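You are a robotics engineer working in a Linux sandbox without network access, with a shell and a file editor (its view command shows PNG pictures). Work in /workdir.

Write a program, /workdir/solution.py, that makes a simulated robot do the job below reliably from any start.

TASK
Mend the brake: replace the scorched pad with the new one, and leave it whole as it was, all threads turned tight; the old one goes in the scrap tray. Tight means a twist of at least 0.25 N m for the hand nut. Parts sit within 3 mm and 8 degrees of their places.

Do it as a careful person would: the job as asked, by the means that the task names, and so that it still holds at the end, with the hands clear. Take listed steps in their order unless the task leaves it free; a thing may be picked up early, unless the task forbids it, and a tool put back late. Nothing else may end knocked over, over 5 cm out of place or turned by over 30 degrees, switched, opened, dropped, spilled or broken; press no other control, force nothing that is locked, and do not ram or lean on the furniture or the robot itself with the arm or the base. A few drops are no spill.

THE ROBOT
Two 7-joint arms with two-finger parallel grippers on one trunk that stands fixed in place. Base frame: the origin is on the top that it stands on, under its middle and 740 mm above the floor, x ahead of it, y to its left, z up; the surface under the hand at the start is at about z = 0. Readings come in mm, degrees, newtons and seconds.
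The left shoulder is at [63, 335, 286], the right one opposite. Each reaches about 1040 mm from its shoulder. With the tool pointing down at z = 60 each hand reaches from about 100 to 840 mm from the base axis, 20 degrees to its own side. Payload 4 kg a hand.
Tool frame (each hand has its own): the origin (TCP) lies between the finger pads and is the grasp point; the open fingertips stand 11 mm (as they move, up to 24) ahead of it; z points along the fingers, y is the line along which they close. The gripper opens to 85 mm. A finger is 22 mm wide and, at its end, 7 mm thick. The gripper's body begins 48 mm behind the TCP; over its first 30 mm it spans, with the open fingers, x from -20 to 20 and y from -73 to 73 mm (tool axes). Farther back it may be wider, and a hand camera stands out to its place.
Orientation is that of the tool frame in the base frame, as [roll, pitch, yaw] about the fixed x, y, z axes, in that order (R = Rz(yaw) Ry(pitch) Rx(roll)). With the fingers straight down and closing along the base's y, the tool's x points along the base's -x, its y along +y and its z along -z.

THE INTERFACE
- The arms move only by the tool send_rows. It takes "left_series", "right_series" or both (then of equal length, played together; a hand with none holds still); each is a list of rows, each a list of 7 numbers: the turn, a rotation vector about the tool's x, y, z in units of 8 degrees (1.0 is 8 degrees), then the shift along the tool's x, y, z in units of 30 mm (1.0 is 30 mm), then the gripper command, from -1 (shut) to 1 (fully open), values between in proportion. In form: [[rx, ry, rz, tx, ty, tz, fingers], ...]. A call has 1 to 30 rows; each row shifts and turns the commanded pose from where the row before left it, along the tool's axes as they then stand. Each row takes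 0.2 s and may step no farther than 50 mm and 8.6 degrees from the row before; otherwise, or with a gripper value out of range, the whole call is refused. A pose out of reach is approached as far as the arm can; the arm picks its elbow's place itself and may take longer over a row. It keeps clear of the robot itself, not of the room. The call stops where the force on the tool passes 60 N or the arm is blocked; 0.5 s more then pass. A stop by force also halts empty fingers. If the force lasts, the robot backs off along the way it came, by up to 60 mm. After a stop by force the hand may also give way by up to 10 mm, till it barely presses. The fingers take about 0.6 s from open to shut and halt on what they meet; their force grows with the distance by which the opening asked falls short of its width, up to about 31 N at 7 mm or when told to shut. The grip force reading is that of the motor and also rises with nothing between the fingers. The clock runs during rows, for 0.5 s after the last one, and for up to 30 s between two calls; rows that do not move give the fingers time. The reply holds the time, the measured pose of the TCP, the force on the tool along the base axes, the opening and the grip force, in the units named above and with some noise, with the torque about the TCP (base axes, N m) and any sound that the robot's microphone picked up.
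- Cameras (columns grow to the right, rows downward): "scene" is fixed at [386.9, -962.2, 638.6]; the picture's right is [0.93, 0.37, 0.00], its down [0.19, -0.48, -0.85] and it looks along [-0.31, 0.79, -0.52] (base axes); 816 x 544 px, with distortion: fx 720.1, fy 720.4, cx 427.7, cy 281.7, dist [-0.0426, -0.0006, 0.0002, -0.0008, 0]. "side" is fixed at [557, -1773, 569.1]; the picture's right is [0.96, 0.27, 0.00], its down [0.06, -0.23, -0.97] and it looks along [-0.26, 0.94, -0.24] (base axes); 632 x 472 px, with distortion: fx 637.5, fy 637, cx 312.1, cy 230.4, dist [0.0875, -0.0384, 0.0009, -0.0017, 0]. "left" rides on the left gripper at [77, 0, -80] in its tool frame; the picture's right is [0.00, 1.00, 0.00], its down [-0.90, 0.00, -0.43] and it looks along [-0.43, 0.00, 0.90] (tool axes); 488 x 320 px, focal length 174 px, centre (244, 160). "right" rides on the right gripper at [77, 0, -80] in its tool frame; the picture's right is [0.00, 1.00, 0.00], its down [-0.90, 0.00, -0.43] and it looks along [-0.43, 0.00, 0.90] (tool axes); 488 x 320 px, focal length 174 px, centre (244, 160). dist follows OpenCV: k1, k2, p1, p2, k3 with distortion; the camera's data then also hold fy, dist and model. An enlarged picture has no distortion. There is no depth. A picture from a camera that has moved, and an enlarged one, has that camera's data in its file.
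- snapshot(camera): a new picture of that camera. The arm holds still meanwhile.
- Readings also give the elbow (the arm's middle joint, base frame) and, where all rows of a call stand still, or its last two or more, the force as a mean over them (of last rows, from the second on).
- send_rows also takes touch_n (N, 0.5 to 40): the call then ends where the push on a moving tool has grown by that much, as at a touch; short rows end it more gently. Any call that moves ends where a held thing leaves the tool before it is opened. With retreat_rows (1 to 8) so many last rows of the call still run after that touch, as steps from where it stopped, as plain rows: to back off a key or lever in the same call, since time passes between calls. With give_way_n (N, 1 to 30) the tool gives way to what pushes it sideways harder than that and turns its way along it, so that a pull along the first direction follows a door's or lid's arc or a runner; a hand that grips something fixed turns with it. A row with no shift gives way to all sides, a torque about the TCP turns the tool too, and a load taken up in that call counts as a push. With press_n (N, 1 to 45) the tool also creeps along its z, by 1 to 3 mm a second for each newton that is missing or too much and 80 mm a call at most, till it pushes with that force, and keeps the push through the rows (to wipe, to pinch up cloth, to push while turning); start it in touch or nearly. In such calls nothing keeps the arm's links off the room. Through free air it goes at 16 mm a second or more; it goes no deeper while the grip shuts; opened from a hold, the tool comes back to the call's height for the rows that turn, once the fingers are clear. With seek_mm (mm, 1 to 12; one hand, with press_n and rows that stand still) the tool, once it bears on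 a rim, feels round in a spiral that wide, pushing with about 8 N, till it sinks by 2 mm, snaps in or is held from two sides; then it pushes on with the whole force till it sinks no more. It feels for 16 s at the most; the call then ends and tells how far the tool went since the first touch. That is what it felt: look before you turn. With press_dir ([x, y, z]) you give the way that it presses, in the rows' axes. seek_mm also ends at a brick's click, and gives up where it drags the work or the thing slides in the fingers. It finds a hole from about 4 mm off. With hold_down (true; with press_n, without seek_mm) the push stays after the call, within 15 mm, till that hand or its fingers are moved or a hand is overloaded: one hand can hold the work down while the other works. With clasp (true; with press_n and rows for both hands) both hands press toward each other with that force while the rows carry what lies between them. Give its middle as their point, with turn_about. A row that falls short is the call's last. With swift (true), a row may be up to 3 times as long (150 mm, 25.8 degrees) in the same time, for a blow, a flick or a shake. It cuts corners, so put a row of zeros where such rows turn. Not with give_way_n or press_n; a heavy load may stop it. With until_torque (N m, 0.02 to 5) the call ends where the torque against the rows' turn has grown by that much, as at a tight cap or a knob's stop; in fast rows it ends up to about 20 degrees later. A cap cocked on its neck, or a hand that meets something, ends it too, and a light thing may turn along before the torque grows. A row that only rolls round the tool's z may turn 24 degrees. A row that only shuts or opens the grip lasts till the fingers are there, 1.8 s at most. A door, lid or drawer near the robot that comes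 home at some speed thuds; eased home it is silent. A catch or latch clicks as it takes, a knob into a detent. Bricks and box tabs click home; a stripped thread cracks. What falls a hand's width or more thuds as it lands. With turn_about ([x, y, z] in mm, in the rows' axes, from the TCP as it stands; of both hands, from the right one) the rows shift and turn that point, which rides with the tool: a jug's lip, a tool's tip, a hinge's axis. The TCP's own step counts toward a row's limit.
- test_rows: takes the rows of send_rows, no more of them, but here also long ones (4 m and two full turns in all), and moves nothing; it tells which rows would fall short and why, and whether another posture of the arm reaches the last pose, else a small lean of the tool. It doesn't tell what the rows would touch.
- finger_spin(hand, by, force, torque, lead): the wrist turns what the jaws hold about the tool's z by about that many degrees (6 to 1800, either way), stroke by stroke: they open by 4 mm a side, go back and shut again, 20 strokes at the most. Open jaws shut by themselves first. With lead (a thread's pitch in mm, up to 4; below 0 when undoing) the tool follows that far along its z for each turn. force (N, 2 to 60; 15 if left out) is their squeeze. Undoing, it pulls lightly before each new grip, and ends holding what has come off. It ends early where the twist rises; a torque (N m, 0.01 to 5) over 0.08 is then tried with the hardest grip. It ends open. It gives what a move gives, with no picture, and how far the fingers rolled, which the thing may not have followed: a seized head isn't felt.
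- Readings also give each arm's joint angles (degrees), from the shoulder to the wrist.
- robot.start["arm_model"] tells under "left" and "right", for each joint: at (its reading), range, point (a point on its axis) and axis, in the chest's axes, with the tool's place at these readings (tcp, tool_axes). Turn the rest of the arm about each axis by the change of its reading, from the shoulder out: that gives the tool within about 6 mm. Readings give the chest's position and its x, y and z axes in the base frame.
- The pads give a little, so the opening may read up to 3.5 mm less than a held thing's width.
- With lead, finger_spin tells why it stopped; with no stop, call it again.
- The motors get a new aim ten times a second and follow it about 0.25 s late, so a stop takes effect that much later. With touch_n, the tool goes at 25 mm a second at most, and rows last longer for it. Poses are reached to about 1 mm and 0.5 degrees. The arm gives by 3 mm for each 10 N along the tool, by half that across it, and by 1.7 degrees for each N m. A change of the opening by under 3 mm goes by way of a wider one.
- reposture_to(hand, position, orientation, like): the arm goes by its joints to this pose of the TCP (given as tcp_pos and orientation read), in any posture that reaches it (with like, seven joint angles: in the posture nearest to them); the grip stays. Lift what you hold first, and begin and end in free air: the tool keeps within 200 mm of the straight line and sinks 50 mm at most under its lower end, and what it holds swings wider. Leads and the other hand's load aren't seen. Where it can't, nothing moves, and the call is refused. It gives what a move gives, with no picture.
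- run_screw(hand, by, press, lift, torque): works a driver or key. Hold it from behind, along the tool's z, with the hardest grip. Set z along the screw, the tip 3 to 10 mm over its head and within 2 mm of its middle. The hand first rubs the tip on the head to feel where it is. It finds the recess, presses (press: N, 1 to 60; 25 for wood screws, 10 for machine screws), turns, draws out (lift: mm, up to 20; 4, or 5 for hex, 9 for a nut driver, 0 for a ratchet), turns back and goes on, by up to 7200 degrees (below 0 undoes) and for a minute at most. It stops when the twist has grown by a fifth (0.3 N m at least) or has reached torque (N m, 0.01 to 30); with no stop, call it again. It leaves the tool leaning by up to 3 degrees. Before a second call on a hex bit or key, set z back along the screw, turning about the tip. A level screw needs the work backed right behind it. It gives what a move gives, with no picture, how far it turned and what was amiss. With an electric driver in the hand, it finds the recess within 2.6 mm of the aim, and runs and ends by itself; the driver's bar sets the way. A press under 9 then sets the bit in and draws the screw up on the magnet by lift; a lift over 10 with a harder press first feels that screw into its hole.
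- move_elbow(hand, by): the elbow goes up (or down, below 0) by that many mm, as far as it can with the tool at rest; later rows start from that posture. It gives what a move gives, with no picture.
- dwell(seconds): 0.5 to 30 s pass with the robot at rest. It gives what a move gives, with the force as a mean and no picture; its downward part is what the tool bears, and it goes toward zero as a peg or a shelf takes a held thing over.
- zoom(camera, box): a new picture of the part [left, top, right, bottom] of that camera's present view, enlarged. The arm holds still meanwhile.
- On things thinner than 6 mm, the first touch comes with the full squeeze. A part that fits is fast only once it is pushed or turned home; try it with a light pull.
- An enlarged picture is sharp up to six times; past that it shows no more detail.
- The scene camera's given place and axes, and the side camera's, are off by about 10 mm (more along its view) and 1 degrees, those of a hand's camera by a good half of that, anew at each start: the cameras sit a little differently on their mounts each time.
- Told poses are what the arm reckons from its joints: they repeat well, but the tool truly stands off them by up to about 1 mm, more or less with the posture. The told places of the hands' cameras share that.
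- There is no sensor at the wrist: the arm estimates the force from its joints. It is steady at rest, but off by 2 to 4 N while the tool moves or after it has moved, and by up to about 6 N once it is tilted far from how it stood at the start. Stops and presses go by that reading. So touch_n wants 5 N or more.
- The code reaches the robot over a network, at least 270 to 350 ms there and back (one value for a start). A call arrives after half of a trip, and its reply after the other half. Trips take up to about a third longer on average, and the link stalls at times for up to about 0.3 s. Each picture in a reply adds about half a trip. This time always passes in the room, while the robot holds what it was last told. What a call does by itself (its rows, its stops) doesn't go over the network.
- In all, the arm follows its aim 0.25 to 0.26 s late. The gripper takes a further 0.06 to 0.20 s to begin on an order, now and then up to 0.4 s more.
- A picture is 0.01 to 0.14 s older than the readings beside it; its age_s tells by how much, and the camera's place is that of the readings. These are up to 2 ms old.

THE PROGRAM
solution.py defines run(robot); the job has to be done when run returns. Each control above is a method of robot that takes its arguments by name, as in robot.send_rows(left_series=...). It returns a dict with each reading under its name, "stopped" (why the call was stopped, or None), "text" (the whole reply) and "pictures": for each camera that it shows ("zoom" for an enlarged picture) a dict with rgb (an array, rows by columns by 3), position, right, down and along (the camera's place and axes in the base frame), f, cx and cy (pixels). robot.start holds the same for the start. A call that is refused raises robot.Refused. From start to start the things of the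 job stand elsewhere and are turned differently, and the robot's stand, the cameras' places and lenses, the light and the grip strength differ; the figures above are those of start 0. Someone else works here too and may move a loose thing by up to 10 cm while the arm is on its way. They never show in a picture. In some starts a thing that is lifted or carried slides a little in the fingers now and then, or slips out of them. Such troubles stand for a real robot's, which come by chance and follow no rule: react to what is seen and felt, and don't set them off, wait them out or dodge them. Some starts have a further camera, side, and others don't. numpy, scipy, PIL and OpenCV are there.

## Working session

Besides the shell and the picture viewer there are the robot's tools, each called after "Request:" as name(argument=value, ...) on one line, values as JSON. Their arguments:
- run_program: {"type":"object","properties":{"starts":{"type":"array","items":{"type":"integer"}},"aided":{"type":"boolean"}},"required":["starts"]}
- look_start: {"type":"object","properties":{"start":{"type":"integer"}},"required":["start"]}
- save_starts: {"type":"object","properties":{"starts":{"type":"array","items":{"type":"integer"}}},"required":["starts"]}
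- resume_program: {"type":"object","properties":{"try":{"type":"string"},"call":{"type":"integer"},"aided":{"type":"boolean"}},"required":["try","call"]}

Start 0 reads:
clock: 0.0
left_tcp_pos: [543.4, -2.7, 312.6]
left_orientation: [-180.0, 0.0, 180.0]
left_contact_force: [0.0, 0.0, 0.0]
left_torque: [0.0, 0.0, 0.0]
left_gripper_width: 85.1
left_gripper_force: 0.1
left_joint angles: [30.8, 40.9, -9.2, 46.4, 6.0, 93.0, 142.5]
left_elbow: [299.0, 194.1, 604.9]
right_tcp_pos: [395.3, -486.5, 394.9]
right_orientation: [180.0, 0.0, 179.9]
right_contact_force: [0.0, 0.0, 0.0]
right_torque: [0.0, 0.0, 0.0]
right_gripper_width: 85.1
right_gripper_force: 0.1
right_joint angles: [5.3, 7.9, 36.5, 83.1, -4.7, 90.5, -149.2]
right_elbow: [122.1, -331.0, 702.0]
chest position: [-0.1, 0.1, 285.7]
chest axes: [[1.0, -0.0002, 0.0], [0.0002, 1.0, 0.0], [0.0, 0.0, 1.0]]
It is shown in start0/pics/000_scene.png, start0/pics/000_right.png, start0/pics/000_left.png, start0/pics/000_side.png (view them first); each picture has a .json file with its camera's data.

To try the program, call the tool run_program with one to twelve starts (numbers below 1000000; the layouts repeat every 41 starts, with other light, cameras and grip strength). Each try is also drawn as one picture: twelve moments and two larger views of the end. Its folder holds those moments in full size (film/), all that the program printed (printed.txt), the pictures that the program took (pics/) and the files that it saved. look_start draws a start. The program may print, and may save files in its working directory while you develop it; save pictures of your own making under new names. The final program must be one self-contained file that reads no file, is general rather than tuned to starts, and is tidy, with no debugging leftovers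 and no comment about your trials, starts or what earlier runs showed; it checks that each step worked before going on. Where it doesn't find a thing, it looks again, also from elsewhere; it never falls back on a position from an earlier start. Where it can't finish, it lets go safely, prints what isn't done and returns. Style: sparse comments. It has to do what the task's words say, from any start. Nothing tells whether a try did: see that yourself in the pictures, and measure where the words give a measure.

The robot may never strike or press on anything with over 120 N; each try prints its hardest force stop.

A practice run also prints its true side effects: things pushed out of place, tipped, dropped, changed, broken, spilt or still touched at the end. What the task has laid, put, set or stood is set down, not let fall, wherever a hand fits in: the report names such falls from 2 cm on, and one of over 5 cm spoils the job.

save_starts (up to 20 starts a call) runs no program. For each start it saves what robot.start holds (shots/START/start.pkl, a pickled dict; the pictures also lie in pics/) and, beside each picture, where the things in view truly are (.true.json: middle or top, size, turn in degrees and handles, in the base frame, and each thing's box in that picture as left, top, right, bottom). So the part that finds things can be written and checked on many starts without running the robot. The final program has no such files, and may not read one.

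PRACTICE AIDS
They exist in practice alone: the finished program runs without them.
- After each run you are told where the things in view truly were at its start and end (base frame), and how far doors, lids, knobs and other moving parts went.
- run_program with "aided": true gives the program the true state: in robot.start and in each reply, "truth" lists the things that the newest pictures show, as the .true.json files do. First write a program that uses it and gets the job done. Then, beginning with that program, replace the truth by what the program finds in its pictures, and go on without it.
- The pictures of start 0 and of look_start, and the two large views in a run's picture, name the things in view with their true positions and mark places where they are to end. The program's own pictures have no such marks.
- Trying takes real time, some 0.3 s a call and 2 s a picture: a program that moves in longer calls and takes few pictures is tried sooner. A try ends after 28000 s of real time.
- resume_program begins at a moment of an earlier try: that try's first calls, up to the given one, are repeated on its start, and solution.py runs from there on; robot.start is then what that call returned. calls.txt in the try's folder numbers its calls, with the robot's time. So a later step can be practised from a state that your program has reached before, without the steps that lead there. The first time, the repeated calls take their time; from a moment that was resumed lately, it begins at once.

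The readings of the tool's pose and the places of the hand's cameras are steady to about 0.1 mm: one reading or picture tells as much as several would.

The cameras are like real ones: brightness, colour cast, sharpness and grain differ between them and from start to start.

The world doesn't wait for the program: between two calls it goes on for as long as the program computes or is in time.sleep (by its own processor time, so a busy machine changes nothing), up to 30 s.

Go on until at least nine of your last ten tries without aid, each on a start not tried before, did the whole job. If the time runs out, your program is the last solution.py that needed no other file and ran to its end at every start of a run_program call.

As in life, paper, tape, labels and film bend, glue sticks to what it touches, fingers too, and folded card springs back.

```bash
cd /workdir; ls -laR . | head -50; cat start0/pics/*.json; nproc; free -g; python3 -c "import cv2, scipy, numpy, sys; print(cv2.__version__, scipy.__version__, numpy.__version__, sys.version)"
```

```text
.:
total 16
drwxr-xr-x  4 agent agent 4096 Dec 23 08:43 .
drwxr-xr-x 22 root  root  4096 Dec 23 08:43 ..
drwxr-xr-x  2 agent agent 4096 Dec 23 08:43 pics
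drwxr-xr-x  3 agent agent 4096 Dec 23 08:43 start0

./pics:
total 8
drwxr-xr-x 2 agent agent 4096 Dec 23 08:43 .
drwxr-xr-x 4 agent agent 4096 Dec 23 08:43 ..

./start0:
total 12
drwxr-xr-x 3 agent agent 4096 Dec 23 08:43 .
drwxr-xr-x 4 agent agent 4096 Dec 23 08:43 ..
drwxr-xr-x 2 agent agent 4096 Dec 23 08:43 pics

./start0/pics:
total 1460
drwxr-xr-x 2 agent agent   4096 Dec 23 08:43 .
drwxr-xr-x 3 agent agent   4096 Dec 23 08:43 ..
-rw-r--r-- 1 agent agent    190 Jan  1  1970 000_left.json
-rw-r--r-- 1 agent agent 207728 Jan  1  1970 000_left.png
-rw-r--r-- 1 agent agent    195 Jan  1  1970 000_right.json
-rw-r--r-- 1 agent agent 220833 Jan  1  1970 000_right.png
-rw-r--r-- 1 agent agent    273 Jan  1  1970 000_scene.json
-rw-r--r-- 1 agent agent 586254 Jan  1  1970 000_scene.png
-rw-r--r-- 1 agent agent    273 Jan  1  1970 000_side.json
-rw-r--r-- 1 agent agent 446495 Jan  1  1970 000_side.png
{"position": [465.5, -2.7, 392.7], "right": [-0.0004, 1.0, -0.0002], "down": [0.9027, 0.0004, 0.4304], "along": [0.4304, -0.0, -0.9027], "f": 173.5, "cx": 244.0, "cy": 160.0, "age_s": 0.096}{"position": [317.5, -486.4, 476.4], "right": [0.0003, 1.0, -0.0001], "down": [0.9027, -0.0002, 0.4301], "along": [0.4301, -0.0002, -0.9027], "f": 173.5, "cx": 244.0, "cy": 160.0, "age_s": 0.081}{"position": [386.9, -962.2, 638.6], "right": [0.93, 0.3676, 0.0], "down": [0.1917, -0.4849, -0.8533], "along": [-0.3136, 0.7936, -0.5214], "f": 720.1, "cx": 427.7, "cy": 281.7, "fy": 720.4, "dist": [-0.0426, -0.0006, 0.0002, -0.0008, 0], "model": "radial", "age_s": 0.089}{"position": [557.0, -1773.0, 569.1], "right": [0.9632, 0.2686, 0.0], "down": [0.0634, -0.2275, -0.9717], "along": [-0.261, 0.936, -0.2362], "f": 637.5, "cx": 312.1, "cy": 230.4, "fy": 637.0, "dist": [0.0875, -0.0384, 0.0009, -0.0017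, 0], "model": "radial", "age_s": 0.083}2
               total        used        free      shared  buff/cache   available
Mem:               3           0           3           0           0           3
Swap:              0           0           0
4.12.0 1.16.1 2.3.5 3.13.15 (main, Aug  5 2026, 12:25:43) [GCC 15.3.0]
```

View /workdir/start0/pics/000_scene.png

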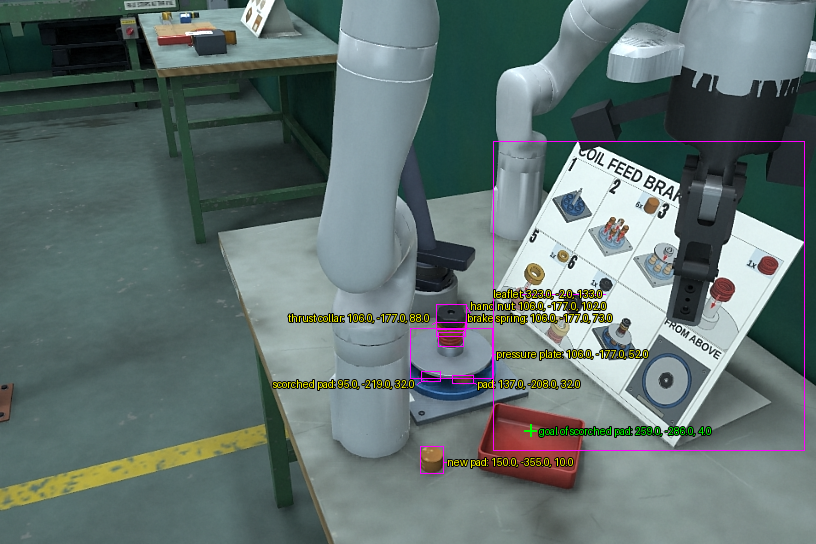

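View /workdir/start0/pics/000_right.png

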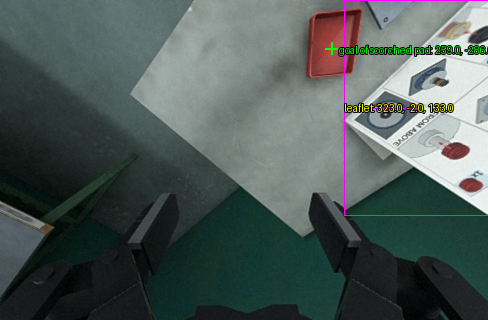

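View /workdir/start0/pics/000_left.png

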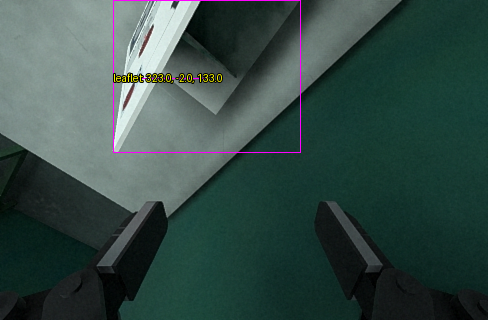

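View /workdir/start0/pics/000_side.png

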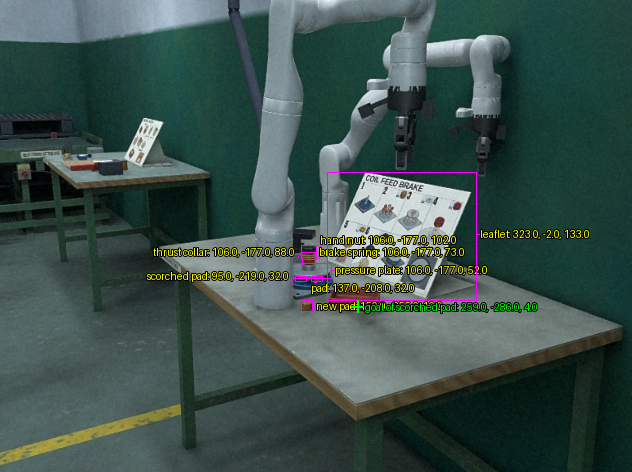

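Request:
save_starts(starts=[0,1,2,3,4,5,6,7,8,9,10,11,12,13,14,15,16,17,18,19])

```text
shots/0: start.pkl, pics/000_scene.true.json, pics/000_right.true.json, pics/000_left.true.json, pics/000_side.true.json
shots/1: start.pkl, pics/000_scene.true.json, pics/000_right.true.json, pics/000_left.true.json, pics/000_side.true.json
shots/2: start.pkl, pics/000_scene.true.json, pics/000_right.true.json, pics/000_left.true.json, pics/000_side.true.json
shots/3: start.pkl, pics/000_scene.true.json, pics/000_right.true.json, pics/000_left.true.json, pics/000_side.true.json
shots/4: start.pkl, pics/000_scene.true.json, pics/000_right.true.json, pics/000_left.true.json, pics/000_side.true.json
shots/5: start.pkl, pics/000_scene.true.json, pics/000_right.true.json, pics/000_left.true.json, pics/000_side.true.json
shots/6: start.pkl, pics/000_scene.true.json, pics/000_right.true.json, pics/000_left.true.json, pics/000_side.true.json
shots/7: start.pkl, pics/000_scene.true.json, pics/000_right.true.json, pics/000_left.true.json, pics/000_side.true.json
shots/8: start.pkl, pics/000_scene.true.json, pics/000_right.true.json, pics/000_left.true.json, pics/000_side.true.json
shots/9: start.pkl, pics/000_scene.true.json, pics/000_right.true.json, pics/000_left.true.json, pics/000_side.true.json
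shots/10: start.pkl, pics/000_scene.true.json, pics/000_right.true.json, pics/000_left.true.json, pics/000_side.true.json
shots/11: start.pkl, pics/000_scene.true.json, pics/000_right.true.json, pics/000_left.true.json, pics/000_side.true.json
shots/12: start.pkl, pics/000_scene.true.json, pics/000_right.true.json, pics/000_left.true.json, pics/000_side.true.json
shots/13: start.pkl, pics/000_scene.true.json, pics/000_right.true.json, pics/000_left.true.json, pics/000_side.true.json
shots/14: start.pkl, pics/000_scene.true.json, pics/000_right.true.json, pics/000_left.true.json, pics/000_side.true.json
shots/15: start.pkl, pics/000_scene.true.json, pics/000_right.true.json, pics/000_left.true.json, pics/000_side.true.json
shots/16: start.pkl, pics/000_scene.true.json, pics/000_right.true.json, pics/000_left.true.json, pics/000_side.true.json
shots/17: start.pkl, pics/000_scene.true.json, pics/000_right.true.json, pics/000_left.true.json, pics/000_side.true.json
shots/18: start.pkl, pics/000_scene.true.json, pics/000_right.true.json, pics/000_left.true.json, pics/000_side.true.json
shots/19: start.pkl, pics/000_scene.true.json, pics/000_right.true.json, pics/000_left.true.json, pics/000_side.true.json
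```

Request:
look_start(start=1)

```text
clock: 0.0
left_tcp_pos: [459.7, -8.6, 368.1]
left_orientation: [-179.9, 0.0, 180.0]
left_contact_force: [0.0, 0.0, 0.0]
left_torque: [0.0, 0.0, 0.0]
left_gripper_width: 85.2
left_gripper_force: 0.2
left_joint angles: [39.9, 30.0, -0.3, 55.0, 0.1, 94.9, 139.8]
left_elbow: [224.8, 199.0, 650.0]
right_tcp_pos: [383.4, -500.2, 330.6]
right_orientation: [-180.0, 0.0, -180.0]
right_contact_force: [0.0, 0.0, 0.0]
right_torque: [0.0, 0.0, 0.0]
right_gripper_width: 85.2
right_gripper_force: 0.0
right_joint angles: [-4.6, 7.8, 27.3, 94.4, -3.7, 78.7, -147.6]
right_elbow: [120.1, -341.0, 702.0]
chest position: [-0.2, 0.1, 286.0]
chest axes: [[1.0, -0.0002, 0.0], [0.0002, 1.0, 0.0], [0.0, 0.0, 1.0]]
pictures: runs/002_start1/pics/000_scene.png, runs/002_start1/pics/000_right.png, runs/002_start1/pics/000_left.png, runs/002_start1/pics/000_side.png
```

Request:
save_starts(starts=[20,21,22,23,24,25,26,27,28,29,30,31,32,33,34,35,36,37,38,39])

```text
shots/20: start.pkl, pics/000_scene.true.json, pics/000_right.true.json, pics/000_left.true.json, pics/000_side.true.json
shots/21: start.pkl, pics/000_scene.true.json, pics/000_right.true.json, pics/000_left.true.json, pics/000_side.true.json
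shots/22: start.pkl, pics/000_scene.true.json, pics/000_right.true.json, pics/000_left.true.json, pics/000_side.true.json
shots/23: start.pkl, pics/000_scene.true.json, pics/000_right.true.json, pics/000_left.true.json, pics/000_side.true.json
shots/24: start.pkl, pics/000_scene.true.json, pics/000_right.true.json, pics/000_left.true.json, pics/000_side.true.json
shots/25: start.pkl, pics/000_scene.true.json, pics/000_right.true.json, pics/000_left.true.json, pics/000_side.true.json
shots/26: start.pkl, pics/000_scene.true.json, pics/000_right.true.json, pics/000_left.true.json, pics/000_side.true.json
shots/27: start.pkl, pics/000_scene.true.json, pics/000_right.true.json, pics/000_left.true.json, pics/000_side.true.json
shots/28: start.pkl, pics/000_scene.true.json, pics/000_right.true.json, pics/000_left.true.json, pics/000_side.true.json
shots/29: start.pkl, pics/000_scene.true.json, pics/000_right.true.json, pics/000_left.true.json, pics/000_side.true.json
shots/30: start.pkl, pics/000_scene.true.json, pics/000_right.true.json, pics/000_left.true.json, pics/000_side.true.json
shots/31: start.pkl, pics/000_scene.true.json, pics/000_right.true.json, pics/000_left.true.json, pics/000_side.true.json
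shots/32: start.pkl, pics/000_scene.true.json, pics/000_right.true.json, pics/000_left.true.json, pics/000_side.true.json
shots/33: start.pkl, pics/000_scene.true.json, pics/000_right.true.json, pics/000_left.true.json, pics/000_side.true.json
shots/34: start.pkl, pics/000_scene.true.json, pics/000_right.true.json, pics/000_left.true.json, pics/000_side.true.json
shots/35: start.pkl, pics/000_scene.true.json, pics/000_right.true.json, pics/000_left.true.json, pics/000_side.true.json
shots/36: start.pkl, pics/000_scene.true.json, pics/000_right.true.json, pics/000_left.true.json, pics/000_side.true.json
shots/37: start.pkl, pics/000_scene.true.json, pics/000_right.true.json, pics/000_left.true.json, pics/000_side.true.json
shots/38: start.pkl, pics/000_scene.true.json, pics/000_right.true.json, pics/000_left.true.json, pics/000_side.true.json
shots/39: start.pkl, pics/000_scene.true.json, pics/000_right.true.json, pics/000_left.true.json, pics/000_side.true.json
```

```bash
cd /workdir; cat shots/0/pics/000_scene.true.json; echo; python3 -c "
import pickle
d=pickle.load(open('shots/0/start.pkl','rb'))
for k,v in d.items():
    if k=='pictures':
        for c,p in v.items(): print(c,{a:(b if a!='rgb' else b.shape) for a,b in p.items()})
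    else: print(k,repr(v))
"
```

```text
{"time_s": 0.0, "things": [{"name": "new pad", "centre": [150.0, -355.0, 10.0], "size": [28.0, 28.0, 20.0], "yaw": 147.0, "tilt": 0, "foot_top_z": [0.0, 20.0], "box": [420, 446, 443, 473]}, {"name": "pad", "centre": [137.0, -208.0, 32.0], "size": [28.0, 28.0, 20.0], "yaw": -45.0, "tilt": 0, "foot_top_z": [22.0, 42.0], "box": [452, 375, 473, 383]}, {"name": "pressure plate", "centre": [106.0, -177.0, 52.0], "size": [120.0, 120.0, 21.0], "yaw": -45.0, "tilt": 0, "foot_top_z": [42.0, 63.0], "box": [410, 328, 492, 378]}, {"name": "brake spring", "centre": [106.0, -177.0, 73.0], "size": [35.0, 33.0, 20.0], "yaw": -45.0, "tilt": 0, "foot_top_z": [63.0, 83.0], "box": [438, 332, 463, 346]}, {"name": "thrust collar", "centre": [106.0, -177.0, 88.0], "size": [40.0, 38.0, 10.0], "yaw": -45.0, "tilt": 0, "foot_top_z": [83.0, 93.0], "box": [436, 322, 465, 336]}, {"name": "hand nut", "centre": [106.0, -177.0, 102.0], "size": [42.0, 41.0, 18.0], "yaw": -45.0, "tilt": 0, "foot_top_z": [93.0, 111.0], "box": [436, 304, 466, 329]}, {"name": "scorched pad", "centre": [95.0, -219.0, 32.0], "size": [28.0, 28.0, 20.0], "yaw": -45.0, "tilt": 0, "foot_top_z": [22.0, 42.0], "box": [421, 371, 440, 381]}, {"name": "scrap tray", "top": [259.0, -286.0, 4.0], "size": [108.0, 88.0], "yaw": -175.0}, {"name": "leaflet", "centre": [323.0, -2.0, 133.0], "size": [420.0, 193.0, 265.0], "yaw": -39.0, "tilt": 0, "foot_top_z": [0.0, 265.0], "box": [493, 141, 804, 450]}]}
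stopped None
text 'clock: 0.0\nleft_tcp_pos: [543.4, -2.7, 312.6]\nleft_orientation: [-180.0, 0.0, 180.0]\nleft_contact_force: [0.0, 0.0, 0.0]\nleft_torque: [0.0, 0.0, 0.0]\nleft_gripper_width: 85.1\nleft_gripper_force: 0.1\nleft_joint angles: [30.8, 40.9, -9.2, 46.4, 6.0, 93.0, 142.5]\nleft_elbow: [299.0, 194.1, 604.9]\nright_tcp_pos: [395.3, -486.5, 394.9]\nright_orientation: [180.0, 0.0, 179.9]\nright_contact_force: [0.0, 0.0, 0.0]\nright_torque: [0.0, 0.0, 0.0]\nright_gripper_width: 85.1\nright_gripper_force: 0.1\nright_joint angles: [5.3, 7.9, 36.5, 83.1, -4.7, 90.5, -149.2]\nright_elbow: [122.1, -331.0, 702.0]\nchest position: [-0.1, 0.1, 285.7]\nchest axes: [[1.0, -0.0002, 0.0], [0.0002, 1.0, 0.0], [0.0, 0.0, 1.0]]'
clock 0.0
left_tcp_pos [543.4, -2.7, 312.6]
left_orientation [-180.0, 0.0, 180.0]
left_contact_force [0.0, 0.0, 0.0]
left_torque [0.0, 0.0, 0.0]
left_gripper_width 85.1
left_gripper_force 0.1
left_joint angles [30.8, 40.9, -9.2, 46.4, 6.0, 93.0, 142.5]
left_elbow [299.0, 194.1, 604.9]
right_tcp_pos [395.3, -486.5, 394.9]
right_orientation [180.0, 0.0, 179.9]
right_contact_force [0.0, 0.0, 0.0]
right_torque [0.0, 0.0, 0.0]
right_gripper_width 85.1
right_gripper_force 0.1
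right_joint angles [5.3, 7.9, 36.5, 83.1, -4.7, 90.5, -149.2]
right_elbow [122.1, -331.0, 702.0]
chest position [-0.1, 0.1, 285.7]
chest axes [[1.0, -0.0002, 0.0], [0.0002, 1.0, 0.0], [0.0, 0.0, 1.0]]
scene {'position': array([ 386.9, -962.2,  638.6]), 'right': array([0.93  , 0.3676, 0.    ]), 'down': array([ 0.1917, -0.4849, -0.8533]), 'along': array([-0.3136,  0.7936, -0.5214]), 'f': 720.1, 'cx': 427.7, 'cy': 281.7, 'fy': 720.4, 'dist': array([-0.0426, -0.0006,  0.0002, -0.0008,  0.    ]), 'model': 'radial', 'age_s': 0.089, 'rgb': (544, 816, 3)}
right {'position': array([ 317.5, -486.4,  476.4]), 'right': array([ 3.e-04,  1.e+00, -1.e-04]), 'down': array([ 9.027e-01, -2.000e-04,  4.301e-01]), 'along': array([ 4.301e-01, -2.000e-04, -9.027e-01]), 'f': 173.5, 'cx': 244.0, 'cy': 160.0, 'age_s': 0.081, 'rgb': (320, 488, 3)}
left {'position': array([465.5,  -2.7, 392.7]), 'right': array([-4.e-04,  1.e+00, -2.e-04]), 'down': array([9.027e-01, 4.000e-04, 4.304e-01]), 'along': array([ 0.4304, -0.    , -0.9027]), 'f': 173.5, 'cx': 244.0, 'cy': 160.0, 'age_s': 0.096, 'rgb': (320, 488, 3)}
side {'position': array([  557. , -1773. ,   569.1]), 'right': array([0.9632, 0.2686, 0.    ]), 'down': array([ 0.0634, -0.2275, -0.9717]), 'along': array([-0.261 ,  0.936 , -0.2362]), 'f': 637.5, 'cx': 312.1, 'cy': 230.4, 'fy': 637.0, 'dist': array([ 0.0875, -0.0384,  0.0009, -0.0017,  0.    ]), 'model': 'radial', 'age_s': 0.083, 'rgb': (472, 632, 3)}
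arm_model {'left': {'at': [30.84, 40.86, -9.19, 46.45, 6.01, 93.03, 142.5], 'range': [[-175.0, 175.0], [-126.0, 126.0], [-175.0, 175.0], [2.0, 145.0], [-175.0, 175.0], [-117.0, 117.0], [-175.0, 175.0]], 'point': [[60.0, 330.0, -128.3], [62.8, 334.6, 0.0], [184.2, 269.5, 159.2], [298.5, 194.0, 318.9], [459.7, 62.3, 330.7], [543.6, -2.2, 336.3], [543.5, -2.4, 168.9]], 'axis': [[0.0, 0.0, -1.0], [0.5126, 0.8586, 0.0], [0.5617, -0.3353, 0.7563], [0.6097, 0.7857, -0.1045], [0.7923, -0.6078, 0.0531], [0.6086, 0.7935, 0.0001], [0.0003, -0.0001, -1.0]], 'slides': [False, False, False, False, False, False, False], 'tcp': [543.6, -2.4, 26.8], 'tool_axes': [[-1.0, -0.0002, -0.0003], [-0.0002, 1.0, -0.0001], [0.0003, -0.0001, -1.0]]}, 'right': {'at': [5.34, 7.92, 36.53, 83.08, -4.71, 90.53, -149.16], 'range': [[-175.0, 175.0], [-126.0, 126.0], [-175.0, 175.0], [2.0, 145.0], [-175.0, 175.0], [-117.0, 117.0], [-175.0, 175.0]], 'point': [[60.0, -330.0, -128.3], [60.5, -335.4, 0.0], [90.0, -339.0, 208.4], [122.1, -330.9, 416.3], [304.2, -432.4, 417.7], [395.2, -486.6, 418.7], [395.3, -486.5, 251.3]], 'axis': [[0.0, 0.0, 1.0], [-0.093, 0.9957, 0.0], [-0.1372, -0.0128, -0.9905], [0.5123, 0.8549, -0.082], [-0.8581, 0.5133, -0.0095], [0.5134, 0.8582, 0.0], [-0.0002, 0.0001, 1.0]], 'slides': [False, False, False, False, False, False, False], 'tcp': [395.3, -486.5, 109.2], 'tool_axes': [[-1.0, 0.0008, -0.0002], [0.0008, 1.0, -0.0001], [0.0002, -0.0001, -1.0]]}}
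```

View /workdir/runs/002_start1/pics/000_scene.png

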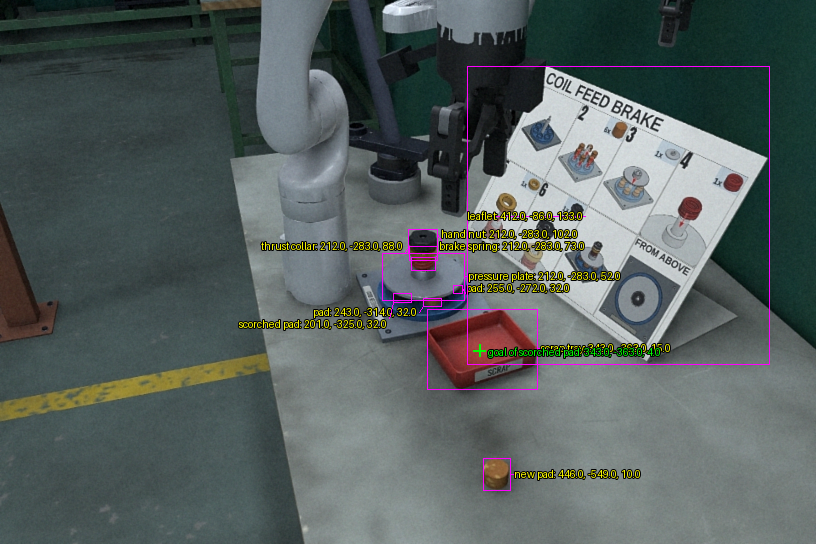

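Request:
save_starts(starts=[40,41,42,43,44,45,46,47,48,49,50,51,52,53,54,55,56,57,58,59])

```text
shots/40: start.pkl, pics/000_scene.true.json, pics/000_right.true.json, pics/000_left.true.json, pics/000_side.true.json
shots/41: start.pkl, pics/000_scene.true.json, pics/000_right.true.json, pics/000_left.true.json, pics/000_side.true.json
shots/42: start.pkl, pics/000_scene.true.json, pics/000_right.true.json, pics/000_left.true.json, pics/000_side.true.json
shots/43: start.pkl, pics/000_scene.true.json, pics/000_right.true.json, pics/000_left.true.json, pics/000_side.true.json
shots/44: start.pkl, pics/000_scene.true.json, pics/000_right.true.json, pics/000_left.true.json, pics/000_side.true.json
shots/45: start.pkl, pics/000_scene.true.json, pics/000_right.true.json, pics/000_left.true.json, pics/000_side.true.json
shots/46: start.pkl, pics/000_scene.true.json, pics/000_right.true.json, pics/000_left.true.json, pics/000_side.true.json
shots/47: start.pkl, pics/000_scene.true.json, pics/000_right.true.json, pics/000_left.true.json, pics/000_side.true.json
shots/48: start.pkl, pics/000_scene.true.json, pics/000_right.true.json, pics/000_left.true.json, pics/000_side.true.json
shots/49: start.pkl, pics/000_scene.true.json, pics/000_right.true.json, pics/000_left.true.json, pics/000_side.true.json
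shots/50: start.pkl, pics/000_scene.true.json, pics/000_right.true.json, pics/000_left.true.json, pics/000_side.true.json
shots/51: start.pkl, pics/000_scene.true.json, pics/000_right.true.json, pics/000_left.true.json, pics/000_side.true.json
shots/52: start.pkl, pics/000_scene.true.json, pics/000_right.true.json, pics/000_left.true.json, pics/000_side.true.json
shots/53: start.pkl, pics/000_scene.true.json, pics/000_right.true.json, pics/000_left.true.json, pics/000_side.true.json
shots/54: start.pkl, pics/000_scene.true.json, pics/000_right.true.json, pics/000_left.true.json, pics/000_side.true.json
shots/55: start.pkl, pics/000_scene.true.json, pics/000_right.true.json, pics/000_left.true.json, pics/000_side.true.json
shots/56: start.pkl, pics/000_scene.true.json, pics/000_right.true.json, pics/000_left.true.json, pics/000_side.true.json
shots/57: start.pkl, pics/000_scene.true.json, pics/000_right.true.json, pics/000_left.true.json, pics/000_side.true.json
shots/58: start.pkl, pics/000_scene.true.json, pics/000_right.true.json, pics/000_left.true.json, pics/000_side.true.json
shots/59: start.pkl, pics/000_scene.true.json, pics/000_right.true.json, pics/000_left.true.json, pics/000_side.true.json
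```

```bash
cd /workdir; cat > tab.py <<'E'
import json,glob,pickle,numpy as np
for s in range(40):
    T={}
    for f in sorted(glob.glob(f'shots/{s}/pics/*.true.json')):
        for t in json.load(open(f))['things']:
            k=t['name']
            if k=='pad': k='pad'+str(t['centre'][:2])
            if k not in T or 'top' in t: T[k]=t
    d=pickle.load(open(f'shots/{s}/start.pkl','rb'))
    g=lambda k:(T[k].get('centre',T[k].get('top')),T[k]['yaw']) if k in T else None
    print(s,'nut',g('hand nut'),'sc',g('scorched pad'),'new',g('new pad'),'tray',g('scrap tray'),'leaf',g('leaflet'))
    print('    R',d['right_tcp_pos'],'L',d['left_tcp_pos'],'cam',d['pictures']['scene']['position'],list(d['pictures']),d['arm_model']['right']['point'][0],[k for k in T if not k.startswith('pad') and k not in('hand nut','scorched pad','new pad','scrap tray','leaflet','pressure plate','brake spring','thrust collar')], T['pressure plate']['size'],T['hand nut']['size'])
E
python3 tab.py
```

```text
0 nut ([106.0, -177.0, 102.0], -45.0) sc ([95.0, -219.0, 32.0], -45.0) new ([150.0, -355.0, 10.0], 147.0) tray ([259.0, -286.0, 4.0], -175.0) leaf ([323.0, -2.0, 133.0], -39.0)
    R [395.3, -486.5, 394.9] L [543.4, -2.7, 312.6] cam [ 386.9 -962.2  638.6] ['scene', 'right', 'left', 'side'] [60.0, -330.0, -128.3] [] [120.0, 120.0, 21.0] [42.0, 41.0, 18.0]
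1 nut ([212.0, -283.0, 102.0], -45.0) sc ([201.0, -325.0, 32.0], -45.0) new ([446.0, -549.0, 10.0], -177.0) tray ([343.0, -363.0, 4.0], 52.0) leaf ([412.0, -86.0, 133.0], -30.0)
    R [383.4, -500.2, 330.6] L [459.7, -8.6, 368.1] cam [  619.6 -1049.8   624.3] ['scene', 'right', 'left', 'side'] [60.0, -330.0, -128.3] [] [120.0, 120.0, 21.0] [42.0, 41.0, 18.0]
2 nut ([150.0, 50.0, 102.0], -90.0) sc ([112.0, 28.0, 32.0], -90.0) new ([183.0, -79.0, 10.0], -158.0) tray ([210.0, -250.0, 4.0], -90.0) leaf ([476.0, -12.0, 133.0], -102.0)
    R [495.8, -224.4, 297.0] L [446.4, 111.1, 293.0] cam [-697.4 -862.2 1212. ] ['scene', 'right', 'left', 'side'] [60.0, -330.0, -128.3] [] [120.0, 120.0, 21.0] [42.0, 41.0, 18.0]
3 nut ([50.0, -150.0, 102.0], 90.0) sc ([88.0, -128.0, 32.0], 90.0) new ([188.0, -91.0, 10.0], 75.0) tray ([167.0, 112.0, 4.0], 65.0) leaf None
    R [413.0, -521.3, 372.3] L [536.6, -86.2, 266.1] cam [1023.2  476.   845.4] ['scene', 'right', 'left', 'side'] [60.0, -330.0, -128.3] [] [120.0, 120.0, 21.0] [42.0, 41.0, 18.0]
4 nut ([212.0, -283.0, 102.0], -45.0) sc ([201.0, -325.0, 32.0], -45.0) new ([368.0, -346.0, 10.0], 86.0) tray ([467.0, -453.0, 4.0], -45.0) leaf ([381.0, -88.0, 133.0], -29.0)
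    R [405.4, -465.7, 389.1] L [458.1, -40.5, 368.7] cam [  812.  -1198.6   764.9] ['scene', 'right', 'left', 'side'] [60.0, -330.0, -128.3] [] [120.0, 120.0, 21.0] [42.0, 41.0, 18.0]
5 nut ([212.0, -283.0, 102.0], -45.0) sc ([201.0, -325.0, 32.0], -45.0) new ([270.0, -402.0, 10.0], 105.0) tray ([370.0, -511.0, 4.0], 14.0) leaf ([340.0, -122.0, 133.0], -36.0)
    R [434.7, -572.7, 337.2] L [541.9, -40.6, 309.6] cam [ 38.8 335.8 663. ] ['scene', 'right', 'left', 'side'] [60.0, -330.0, -128.3] [] [120.0, 120.0, 21.0] [42.0, 41.0, 18.0]
6 nut ([212.0, -283.0, 102.0], -45.0) sc ([201.0, -325.0, 32.0], -45.0) new ([275.0, -480.0, 10.0], 177.0) tray ([467.0, -453.0, 4.0], -45.0) leaf ([358.0, -115.0, 133.0], -43.0)
    R [489.9, -535.9, 323.9] L [458.2, -33.2, 360.2] cam [ 365.  -948.1  785.5] ['scene', 'right', 'left', 'side'] [60.0, -330.0, -128.3] [] [120.0, 120.0, 21.0] [42.0, 41.0, 18.0]
7 nut ([212.0, 283.0, 102.0], -135.0) sc None new ([363.0, 327.0, 10.0], 89.0) tray ([131.0, 120.0, 4.0], 85.0) leaf ([466.0, 93.0, 133.0], -148.0)
    R [368.4, 72.9, 394.9] L [378.1, 391.3, 334.1] cam [438.8 863.8 691.1] ['scene', 'right', 'left', 'side'] [60.0, -330.0, -128.3] [] [120.0, 120.0, 21.0] [42.0, 41.0, 18.0]
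8 nut ([150.0, 50.0, 102.0], -90.0) sc ([112.0, 28.0, 32.0], -90.0) new ([3.0, -109.0, 10.0], 116.0) tray ([113.0, -116.0, 4.0], -173.0) leaf ([490.0, 19.0, 133.0], -85.0)
    R [340.3, -161.5, 394.9] L [341.2, 158.3, 383.2] cam [-538.2 -969.4  453.7] ['scene', 'right', 'left', 'side'] [60.0, -330.0, -128.3] [] [120.0, 120.0, 21.0] [42.0, 41.0, 18.0]
9 nut ([212.0, -283.0, 102.0], -45.0) sc ([201.0, -325.0, 32.0], -45.0) new ([316.0, -453.0, 10.0], -156.0) tray ([467.0, -453.0, 4.0], -45.0) leaf ([395.0, -35.0, 133.0], -29.0)
    R [450.1, -521.4, 310.3] L [543.2, -15.1, 313.3] cam [ 990.9 -551.7  650. ] ['scene', 'right', 'left', 'side'] [60.0, -330.0, -128.3] [] [120.0, 120.0, 21.0] [42.0, 41.0, 18.0]
10 nut ([150.0, -150.0, 102.0], -90.0) sc None new ([30.0, -153.0, 10.0], 12.0) tray ([210.0, -450.0, 4.0], -90.0) leaf ([405.0, -279.0, 133.0], -86.0)
    R [425.8, -440.5, 360.0] L [538.5, -71.4, 292.2] cam [-528.6  920.6 1056.6] ['scene', 'right', 'left', 'side'] [60.0, -330.0, -128.3] [] [120.0, 120.0, 21.0] [42.0, 41.0, 18.0]
11 nut ([177.0, -248.0, 102.0], -45.0) sc ([165.0, -290.0, 32.0], -45.0) new ([176.0, -457.0, 10.0], 138.0) tray ([308.0, -368.0, 4.0], 25.0) leaf ([421.0, -115.0, 133.0], -57.0)
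    R [453.1, -474.7, 382.2] L [543.3, -14.6, 317.0] cam [  203.9 -1174.2   363.3] ['scene', 'right', 'left', 'side'] [60.0, -330.0, -128.3] [] [120.0, 120.0, 21.0] [42.0, 41.0, 18.0]
12 nut ([150.0, 150.0, 102.0], -90.0) sc ([112.0, 128.0, 32.0], -90.0) new ([227.0, 22.0, 10.0], -146.0) tray ([210.0, -150.0, 4.0], -90.0) leaf ([476.0, 195.0, 133.0], -77.0)
    R [372.8, 43.9, 352.2] L [417.1, 467.9, 362.4] cam [-733.9  731.7  809. ] ['scene', 'right', 'left', 'side'] [60.0, -330.0, -128.3] [] [120.0, 120.0, 21.0] [42.0, 41.0, 18.0]
13 nut ([212.0, -283.0, 102.0], -45.0) sc ([201.0, -325.0, 32.0], -45.0) new ([256.0, -526.0, 10.0], 86.0) tray ([467.0, -453.0, 4.0], -45.0) leaf ([389.0, -47.0, 133.0], -44.0)
    R [407.8, -426.6, 327.5] L [458.6, -39.8, 365.6] cam [ 258.4 -976.1  781.2] ['scene', 'right', 'left', 'side'] [60.0, -330.0, -128.3] [] [120.0, 120.0, 21.0] [42.0, 41.0, 18.0]
14 nut ([212.0, -283.0, 102.0], -45.0) sc ([201.0, -325.0, 32.0], -45.0) new ([392.0, -369.0, 10.0], -156.0) tray ([225.0, -486.0, 4.0], -32.0) leaf ([435.0, -176.0, 133.0], -42.0)
    R [472.1, -562.7, 288.1] L [453.9, -73.3, 357.1] cam [  470.4 -1106.3   638.4] ['scene', 'right', 'left', 'side'] [60.0, -330.0, -128.3] [] [120.0, 120.0, 21.0] [42.0, 41.0, 18.0]
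15 nut ([141.0, -212.0, 102.0], -45.0) sc ([130.0, -255.0, 32.0], -45.0) new ([275.0, -437.0, 10.0], -116.0) tray ([396.0, -382.0, 4.0], -45.0) leaf ([294.0, 62.0, 133.0], -43.0)
    R [374.2, -502.9, 375.3] L [452.8, -80.3, 336.5] cam [  396.4 -1216.8   866.5] ['scene', 'right', 'left', 'side'] [60.0, -330.0, -128.3] [] [120.0, 120.0, 21.0] [42.0, 41.0, 18.0]
16 nut ([150.0, 150.0, 102.0], -90.0) sc None new ([118.0, 23.0, 10.0], 167.0) tray ([210.0, -150.0, 4.0], -90.0) leaf ([499.0, 121.0, 133.0], -98.0)
    R [374.2, 42.8, 342.6] L [425.9, 607.1, 333.6] cam [ 468.3 -549.9  676.7] ['scene', 'right', 'left', 'side'] [60.0, -330.0, -128.3] [] [120.0, 120.0, 21.0] [42.0, 41.0, 18.0]
17 nut ([100.0, -200.0, 102.0], 90.0) sc ([138.0, -178.0, 32.0], 90.0) new ([234.0, -37.0, 10.0], 59.0) tray ([134.0, 35.0, 4.0], -103.0) leaf None
    R [389.7, -494.8, 351.8] L [459.7, -9.7, 396.5] cam [-96.  -12.2 788.7] ['scene', 'right', 'left', 'side'] [60.0, -330.0, -128.3] [] [120.0, 120.0, 21.0] [42.0, 41.0, 18.0]
18 nut ([212.0, -283.0, 102.0], -45.0) sc ([201.0, -325.0, 32.0], -45.0) new ([229.0, -540.0, 10.0], -142.0) tray ([381.0, -381.0, 4.0], 155.0) leaf ([527.0, -160.0, 133.0], -36.0)
    R [346.0, -522.7, 392.0] L [459.3, -19.5, 396.5] cam [  479.2 -1337.3   951.2] ['scene', 'right', 'left', 'side'] [60.0, -330.0, -128.3] [] [120.0, 120.0, 21.0] [42.0, 41.0, 18.0]
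19 nut ([150.0, -50.0, 102.0], -90.0) sc None new ([46.0, -190.0, 10.0], 178.0) tray ([205.0, -235.0, 4.0], 10.0) leaf ([466.0, -34.0, 133.0], -100.0)
    R [454.2, -469.3, 303.5] L [458.9, -30.6, 378.1] cam [-292.   460.9  663.6] ['scene', 'right', 'left', 'side'] [60.0, -330.0, -128.3] [] [120.0, 120.0, 21.0] [42.0, 41.0, 18.0]
20 nut ([50.0, -150.0, 102.0], 90.0) sc ([88.0, -128.0, 32.0], 90.0) new ([173.0, -124.0, 10.0], -169.0) tray ([156.0, 20.0, 4.0], -133.0) leaf None
    R [430.2, -617.3, 290.7] L [452.3, -85.2, 311.2] cam [645.8 668.2 855.8] ['scene', 'right', 'left', 'side'] [60.0, -330.0, -128.3] [] [120.0, 120.0, 21.0] [42.0, 41.0, 18.0]
21 nut ([71.0, -141.0, 102.0], -45.0) sc ([59.0, -184.0, 32.0], -45.0) new ([174.0, -279.0, 10.0], 152.0) tray ([325.0, -311.0, 4.0], -45.0) leaf ([242.0, 40.0, 133.0], -44.0)
    R [410.1, -474.9, 327.7] L [456.5, -56.3, 395.9] cam [ 324.4 -772.5  796.8] ['scene', 'right', 'left', 'side'] [60.0, -330.0, -128.3] [] [120.0, 120.0, 21.0] [42.0, 41.0, 18.0]
22 nut ([212.0, -283.0, 102.0], -45.0) sc ([201.0, -325.0, 32.0], -45.0) new ([247.0, -542.0, 10.0], -160.0) tray ([375.0, -381.0, 4.0], 8.0) leaf ([456.0, -79.0, 133.0], -60.0)
    R [472.7, -610.8, 299.8] L [455.5, -62.5, 395.4] cam [   14.2 -1431.5   812.2] ['scene', 'right', 'left', 'side'] [60.0, -330.0, -128.3] [] [120.0, 120.0, 21.0] [42.0, 41.0, 18.0]
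23 nut ([212.0, -283.0, 102.0], -45.0) sc ([201.0, -325.0, 32.0], -45.0) new ([291.0, -422.0, 10.0], 164.0) tray ([467.0, -453.0, 4.0], -45.0) leaf ([448.0, -113.0, 133.0], -52.0)
    R [343.3, -524.6, 377.5] L [453.5, -75.6, 348.4] cam [ 225.3 -921.7  746.8] ['scene', 'right', 'left', 'side'] [60.0, -330.0, -128.3] [] [120.0, 120.0, 21.0] [42.0, 41.0, 18.0]
24 nut ([141.0, -212.0, 102.0], -45.0) sc ([130.0, -255.0, 32.0], -45.0) new ([244.0, -306.0, 10.0], -99.0) tray ([240.0, -459.0, 4.0], 130.0) leaf ([388.0, -108.0, 133.0], -42.0)
    R [398.8, -571.0, 335.7] L [543.4, -12.0, 312.2] cam [  361.  -1295.9   870.7] ['scene', 'right', 'left', 'side'] [60.0, -330.0, -128.3] [] [120.0, 120.0, 21.0] [42.0, 41.0, 18.0]
25 nut ([212.0, -283.0, 102.0], -45.0) sc ([201.0, -325.0, 32.0], -45.0) new ([329.0, -215.0, 10.0], -62.0) tray ([291.0, -560.0, 4.0], -64.0) leaf ([363.0, -23.0, 133.0], -38.0)
    R [423.5, -622.0, 302.6] L [536.2, -87.2, 265.3] cam [  349.5 -1029.4   739.6] ['scene', 'right', 'left', 'side'] [60.0, -330.0, -128.3] [] [120.0, 120.0, 21.0] [42.0, 41.0, 18.0]
26 nut ([50.0, -150.0, 102.0], 90.0) sc ([88.0, -128.0, 32.0], 90.0) new ([185.0, 152.0, 10.0], -165.0) tray ([194.0, -12.0, 4.0], -149.0) leaf None
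    R [383.6, -534.2, 363.4] L [543.2, -10.6, 294.1] cam [644.4 398.6 723.1] ['scene', 'right', 'left', 'side'] [60.0, -330.0, -128.3] [] [120.0, 120.0, 21.0] [42.0, 41.0, 18.0]
27 nut ([106.0, -177.0, 102.0], -45.0) sc None new ([215.0, -124.0, 10.0], -84.0) tray ([254.0, -420.0, 4.0], -26.0) leaf ([385.0, -16.0, 133.0], -62.0)
    R [397.6, -485.5, 377.9] L [537.6, -79.0, 297.1] cam [-1124.5   411.8   581.4] ['scene', 'right', 'left', 'side'] [60.0, -330.0, -128.3] [] [120.0, 120.0, 21.0] [42.0, 41.0, 18.0]
28 nut ([212.0, 283.0, 102.0], -135.0) sc ([170.0, 294.0, 32.0], -135.0) new ([2.0, 123.0, 10.0], -84.0) tray ([112.0, 151.0, 4.0], 47.0) leaf ([488.0, 147.0, 133.0], -129.0)
    R [376.1, 13.2, 339.2] L [361.6, 550.0, 390.0] cam [-766.2  -33.   819. ] ['scene', 'right', 'left', 'side'] [60.0, -330.0, -128.3] [] [120.0, 120.0, 21.0] [42.0, 41.0, 18.0]
29 nut ([212.0, -283.0, 102.0], -45.0) sc ([201.0, -325.0, 32.0], -45.0) new ([238.0, -445.0, 10.0], 158.0) tray ([467.0, -453.0, 4.0], -45.0) leaf ([399.0, -85.0, 133.0], -25.0)
    R [404.6, -625.9, 337.4] L [459.7, -9.5, 381.2] cam [ 895.6 -598.6  796.3] ['scene', 'right', 'left', 'side'] [60.0, -330.0, -128.3] [] [120.0, 120.0, 21.0] [42.0, 41.0, 18.0]
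30 nut ([177.0, -247.0, 102.0], -45.0) sc ([165.0, -290.0, 32.0], -45.0) new ([290.0, -324.0, 10.0], -16.0) tray ([431.0, -417.0, 4.0], -45.0) leaf ([353.0, -55.0, 133.0], -52.0)
    R [417.5, -467.8, 371.6] L [459.3, -25.1, 396.2] cam [  198.9 -1193.2   884.4] ['scene', 'right', 'left', 'side'] [60.0, -330.0, -128.3] [] [120.0, 120.0, 21.0] [42.0, 41.0, 18.0]
31 nut ([212.0, -283.0, 102.0], -45.0) sc ([201.0, -325.0, 32.0], -45.0) new ([349.0, -559.0, 10.0], -152.0) tray ([380.0, -376.0, 4.0], -100.0) leaf ([396.0, -25.0, 133.0], -51.0)
    R [441.2, -478.4, 377.7] L [543.2, -6.3, 296.9] cam [  390.9 -1029.    672.9] ['scene', 'right', 'left', 'side'] [60.0, -330.0, -128.3] [] [120.0, 120.0, 21.0] [42.0, 41.0, 18.0]
32 nut ([141.0, -212.0, 102.0], -45.0) sc ([130.0, -255.0, 32.0], -45.0) new ([262.0, -450.0, 10.0], 23.0) tray ([316.0, -330.0, 4.0], -159.0) leaf ([383.0, 27.0, 133.0], -52.0)
    R [458.7, -599.1, 307.4] L [544.3, -11.4, 334.0] cam [  415.2 -1035.7   627.6] ['scene', 'right', 'left', 'side'] [60.0, -330.0, -128.3] [] [120.0, 120.0, 21.0] [42.0, 41.0, 18.0]
33 nut ([212.0, -283.0, 102.0], -45.0) sc ([201.0, -325.0, 32.0], -45.0) new ([364.0, -576.0, 10.0], 57.0) tray ([371.0, -374.0, 4.0], 53.0) leaf ([492.0, -154.0, 133.0], -51.0)
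    R [432.4, -615.8, 288.3] L [458.0, -41.2, 388.4] cam [  342.  -1138.5   622.4] ['scene', 'right', 'left', 'side'] [60.0, -330.0, -128.3] [] [120.0, 120.0, 21.0] [42.0, 41.0, 18.0]
34 nut ([212.0, -283.0, 102.0], -45.0) sc ([201.0, -325.0, 32.0], -45.0) new ([243.0, -441.0, 10.0], 118.0) tray ([392.0, -442.0, 4.0], 102.0) leaf ([402.0, -94.0, 133.0], -55.0)
    R [437.1, -450.0, 303.4] L [456.9, -50.7, 388.8] cam [  390.2 -1243.5   937.6] ['scene', 'right', 'left', 'side'] [60.0, -330.0, -128.3] [] [120.0, 120.0, 21.0] [42.0, 41.0, 18.0]
35 nut ([212.0, 283.0, 102.0], -135.0) sc ([170.0, 294.0, 32.0], -135.0) new ([61.0, 243.0, 10.0], -63.0) tray ([78.0, 122.0, 4.0], -147.0) leaf ([458.0, 211.0, 133.0], -122.0)
    R [374.7, 29.6, 304.5] L [397.5, 478.1, 289.9] cam [-639.7 -169.2  844.1] ['scene', 'right', 'left', 'side'] [60.0, -330.0, -128.3] [] [120.0, 120.0, 21.0] [42.0, 41.0, 18.0]
36 nut ([212.0, -283.0, 102.0], -45.0) sc ([201.0, -325.0, 32.0], -45.0) new ([427.0, -533.0, 10.0], -164.0) tray ([375.0, -349.0, 4.0], 48.0) leaf ([437.0, -77.0, 133.0], -42.0)
    R [361.7, -481.9, 380.7] L [457.7, -46.6, 396.3] cam [  471.3 -1284.5   881.6] ['scene', 'right', 'left', 'side'] [60.0, -330.0, -128.3] [] [120.0, 120.0, 21.0] [42.0, 41.0, 18.0]
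37 nut ([212.0, -283.0, 102.0], -45.0) sc ([201.0, -325.0, 32.0], -45.0) new ([197.0, -452.0, 10.0], -92.0) tray ([372.0, -393.0, 4.0], 129.0) leaf ([406.0, -69.0, 133.0], -56.0)
    R [403.3, -570.7, 296.0] L [370.3, -66.3, 396.3] cam [  151.2 -1524.8   538.2] ['scene', 'right', 'left', 'side'] [60.0, -330.0, -128.3] [] [120.0, 120.0, 21.0] [42.0, 41.0, 18.0]
38 nut ([212.0, -283.0, 102.0], -45.0) sc ([201.0, -325.0, 32.0], -45.0) new ([450.0, -406.0, 10.0], -30.0) tray ([373.0, -489.0, 4.0], -117.0) leaf ([507.0, -120.0, 133.0], -53.0)
    R [425.7, -546.4, 384.5] L [369.6, -70.4, 389.2] cam [  418.4 -1298.4   886.3] ['scene', 'right', 'left', 'side'] [60.0, -330.0, -128.3] [] [120.0, 120.0, 21.0] [42.0, 41.0, 18.0]
39 nut ([50.0, -150.0, 102.0], 90.0) sc ([88.0, -128.0, 32.0], 90.0) new ([155.0, -29.0, 10.0], -119.0) tray ([155.0, 98.0, 4.0], -39.0) leaf None
    R [364.5, -510.4, 357.7] L [458.4, -37.2, 396.0] cam [549.9 385.7 778.4] ['scene', 'right', 'left', 'side'] [60.0, -330.0, -128.3] [] [120.0, 120.0, 21.0] [42.0, 41.0, 18.0]
```

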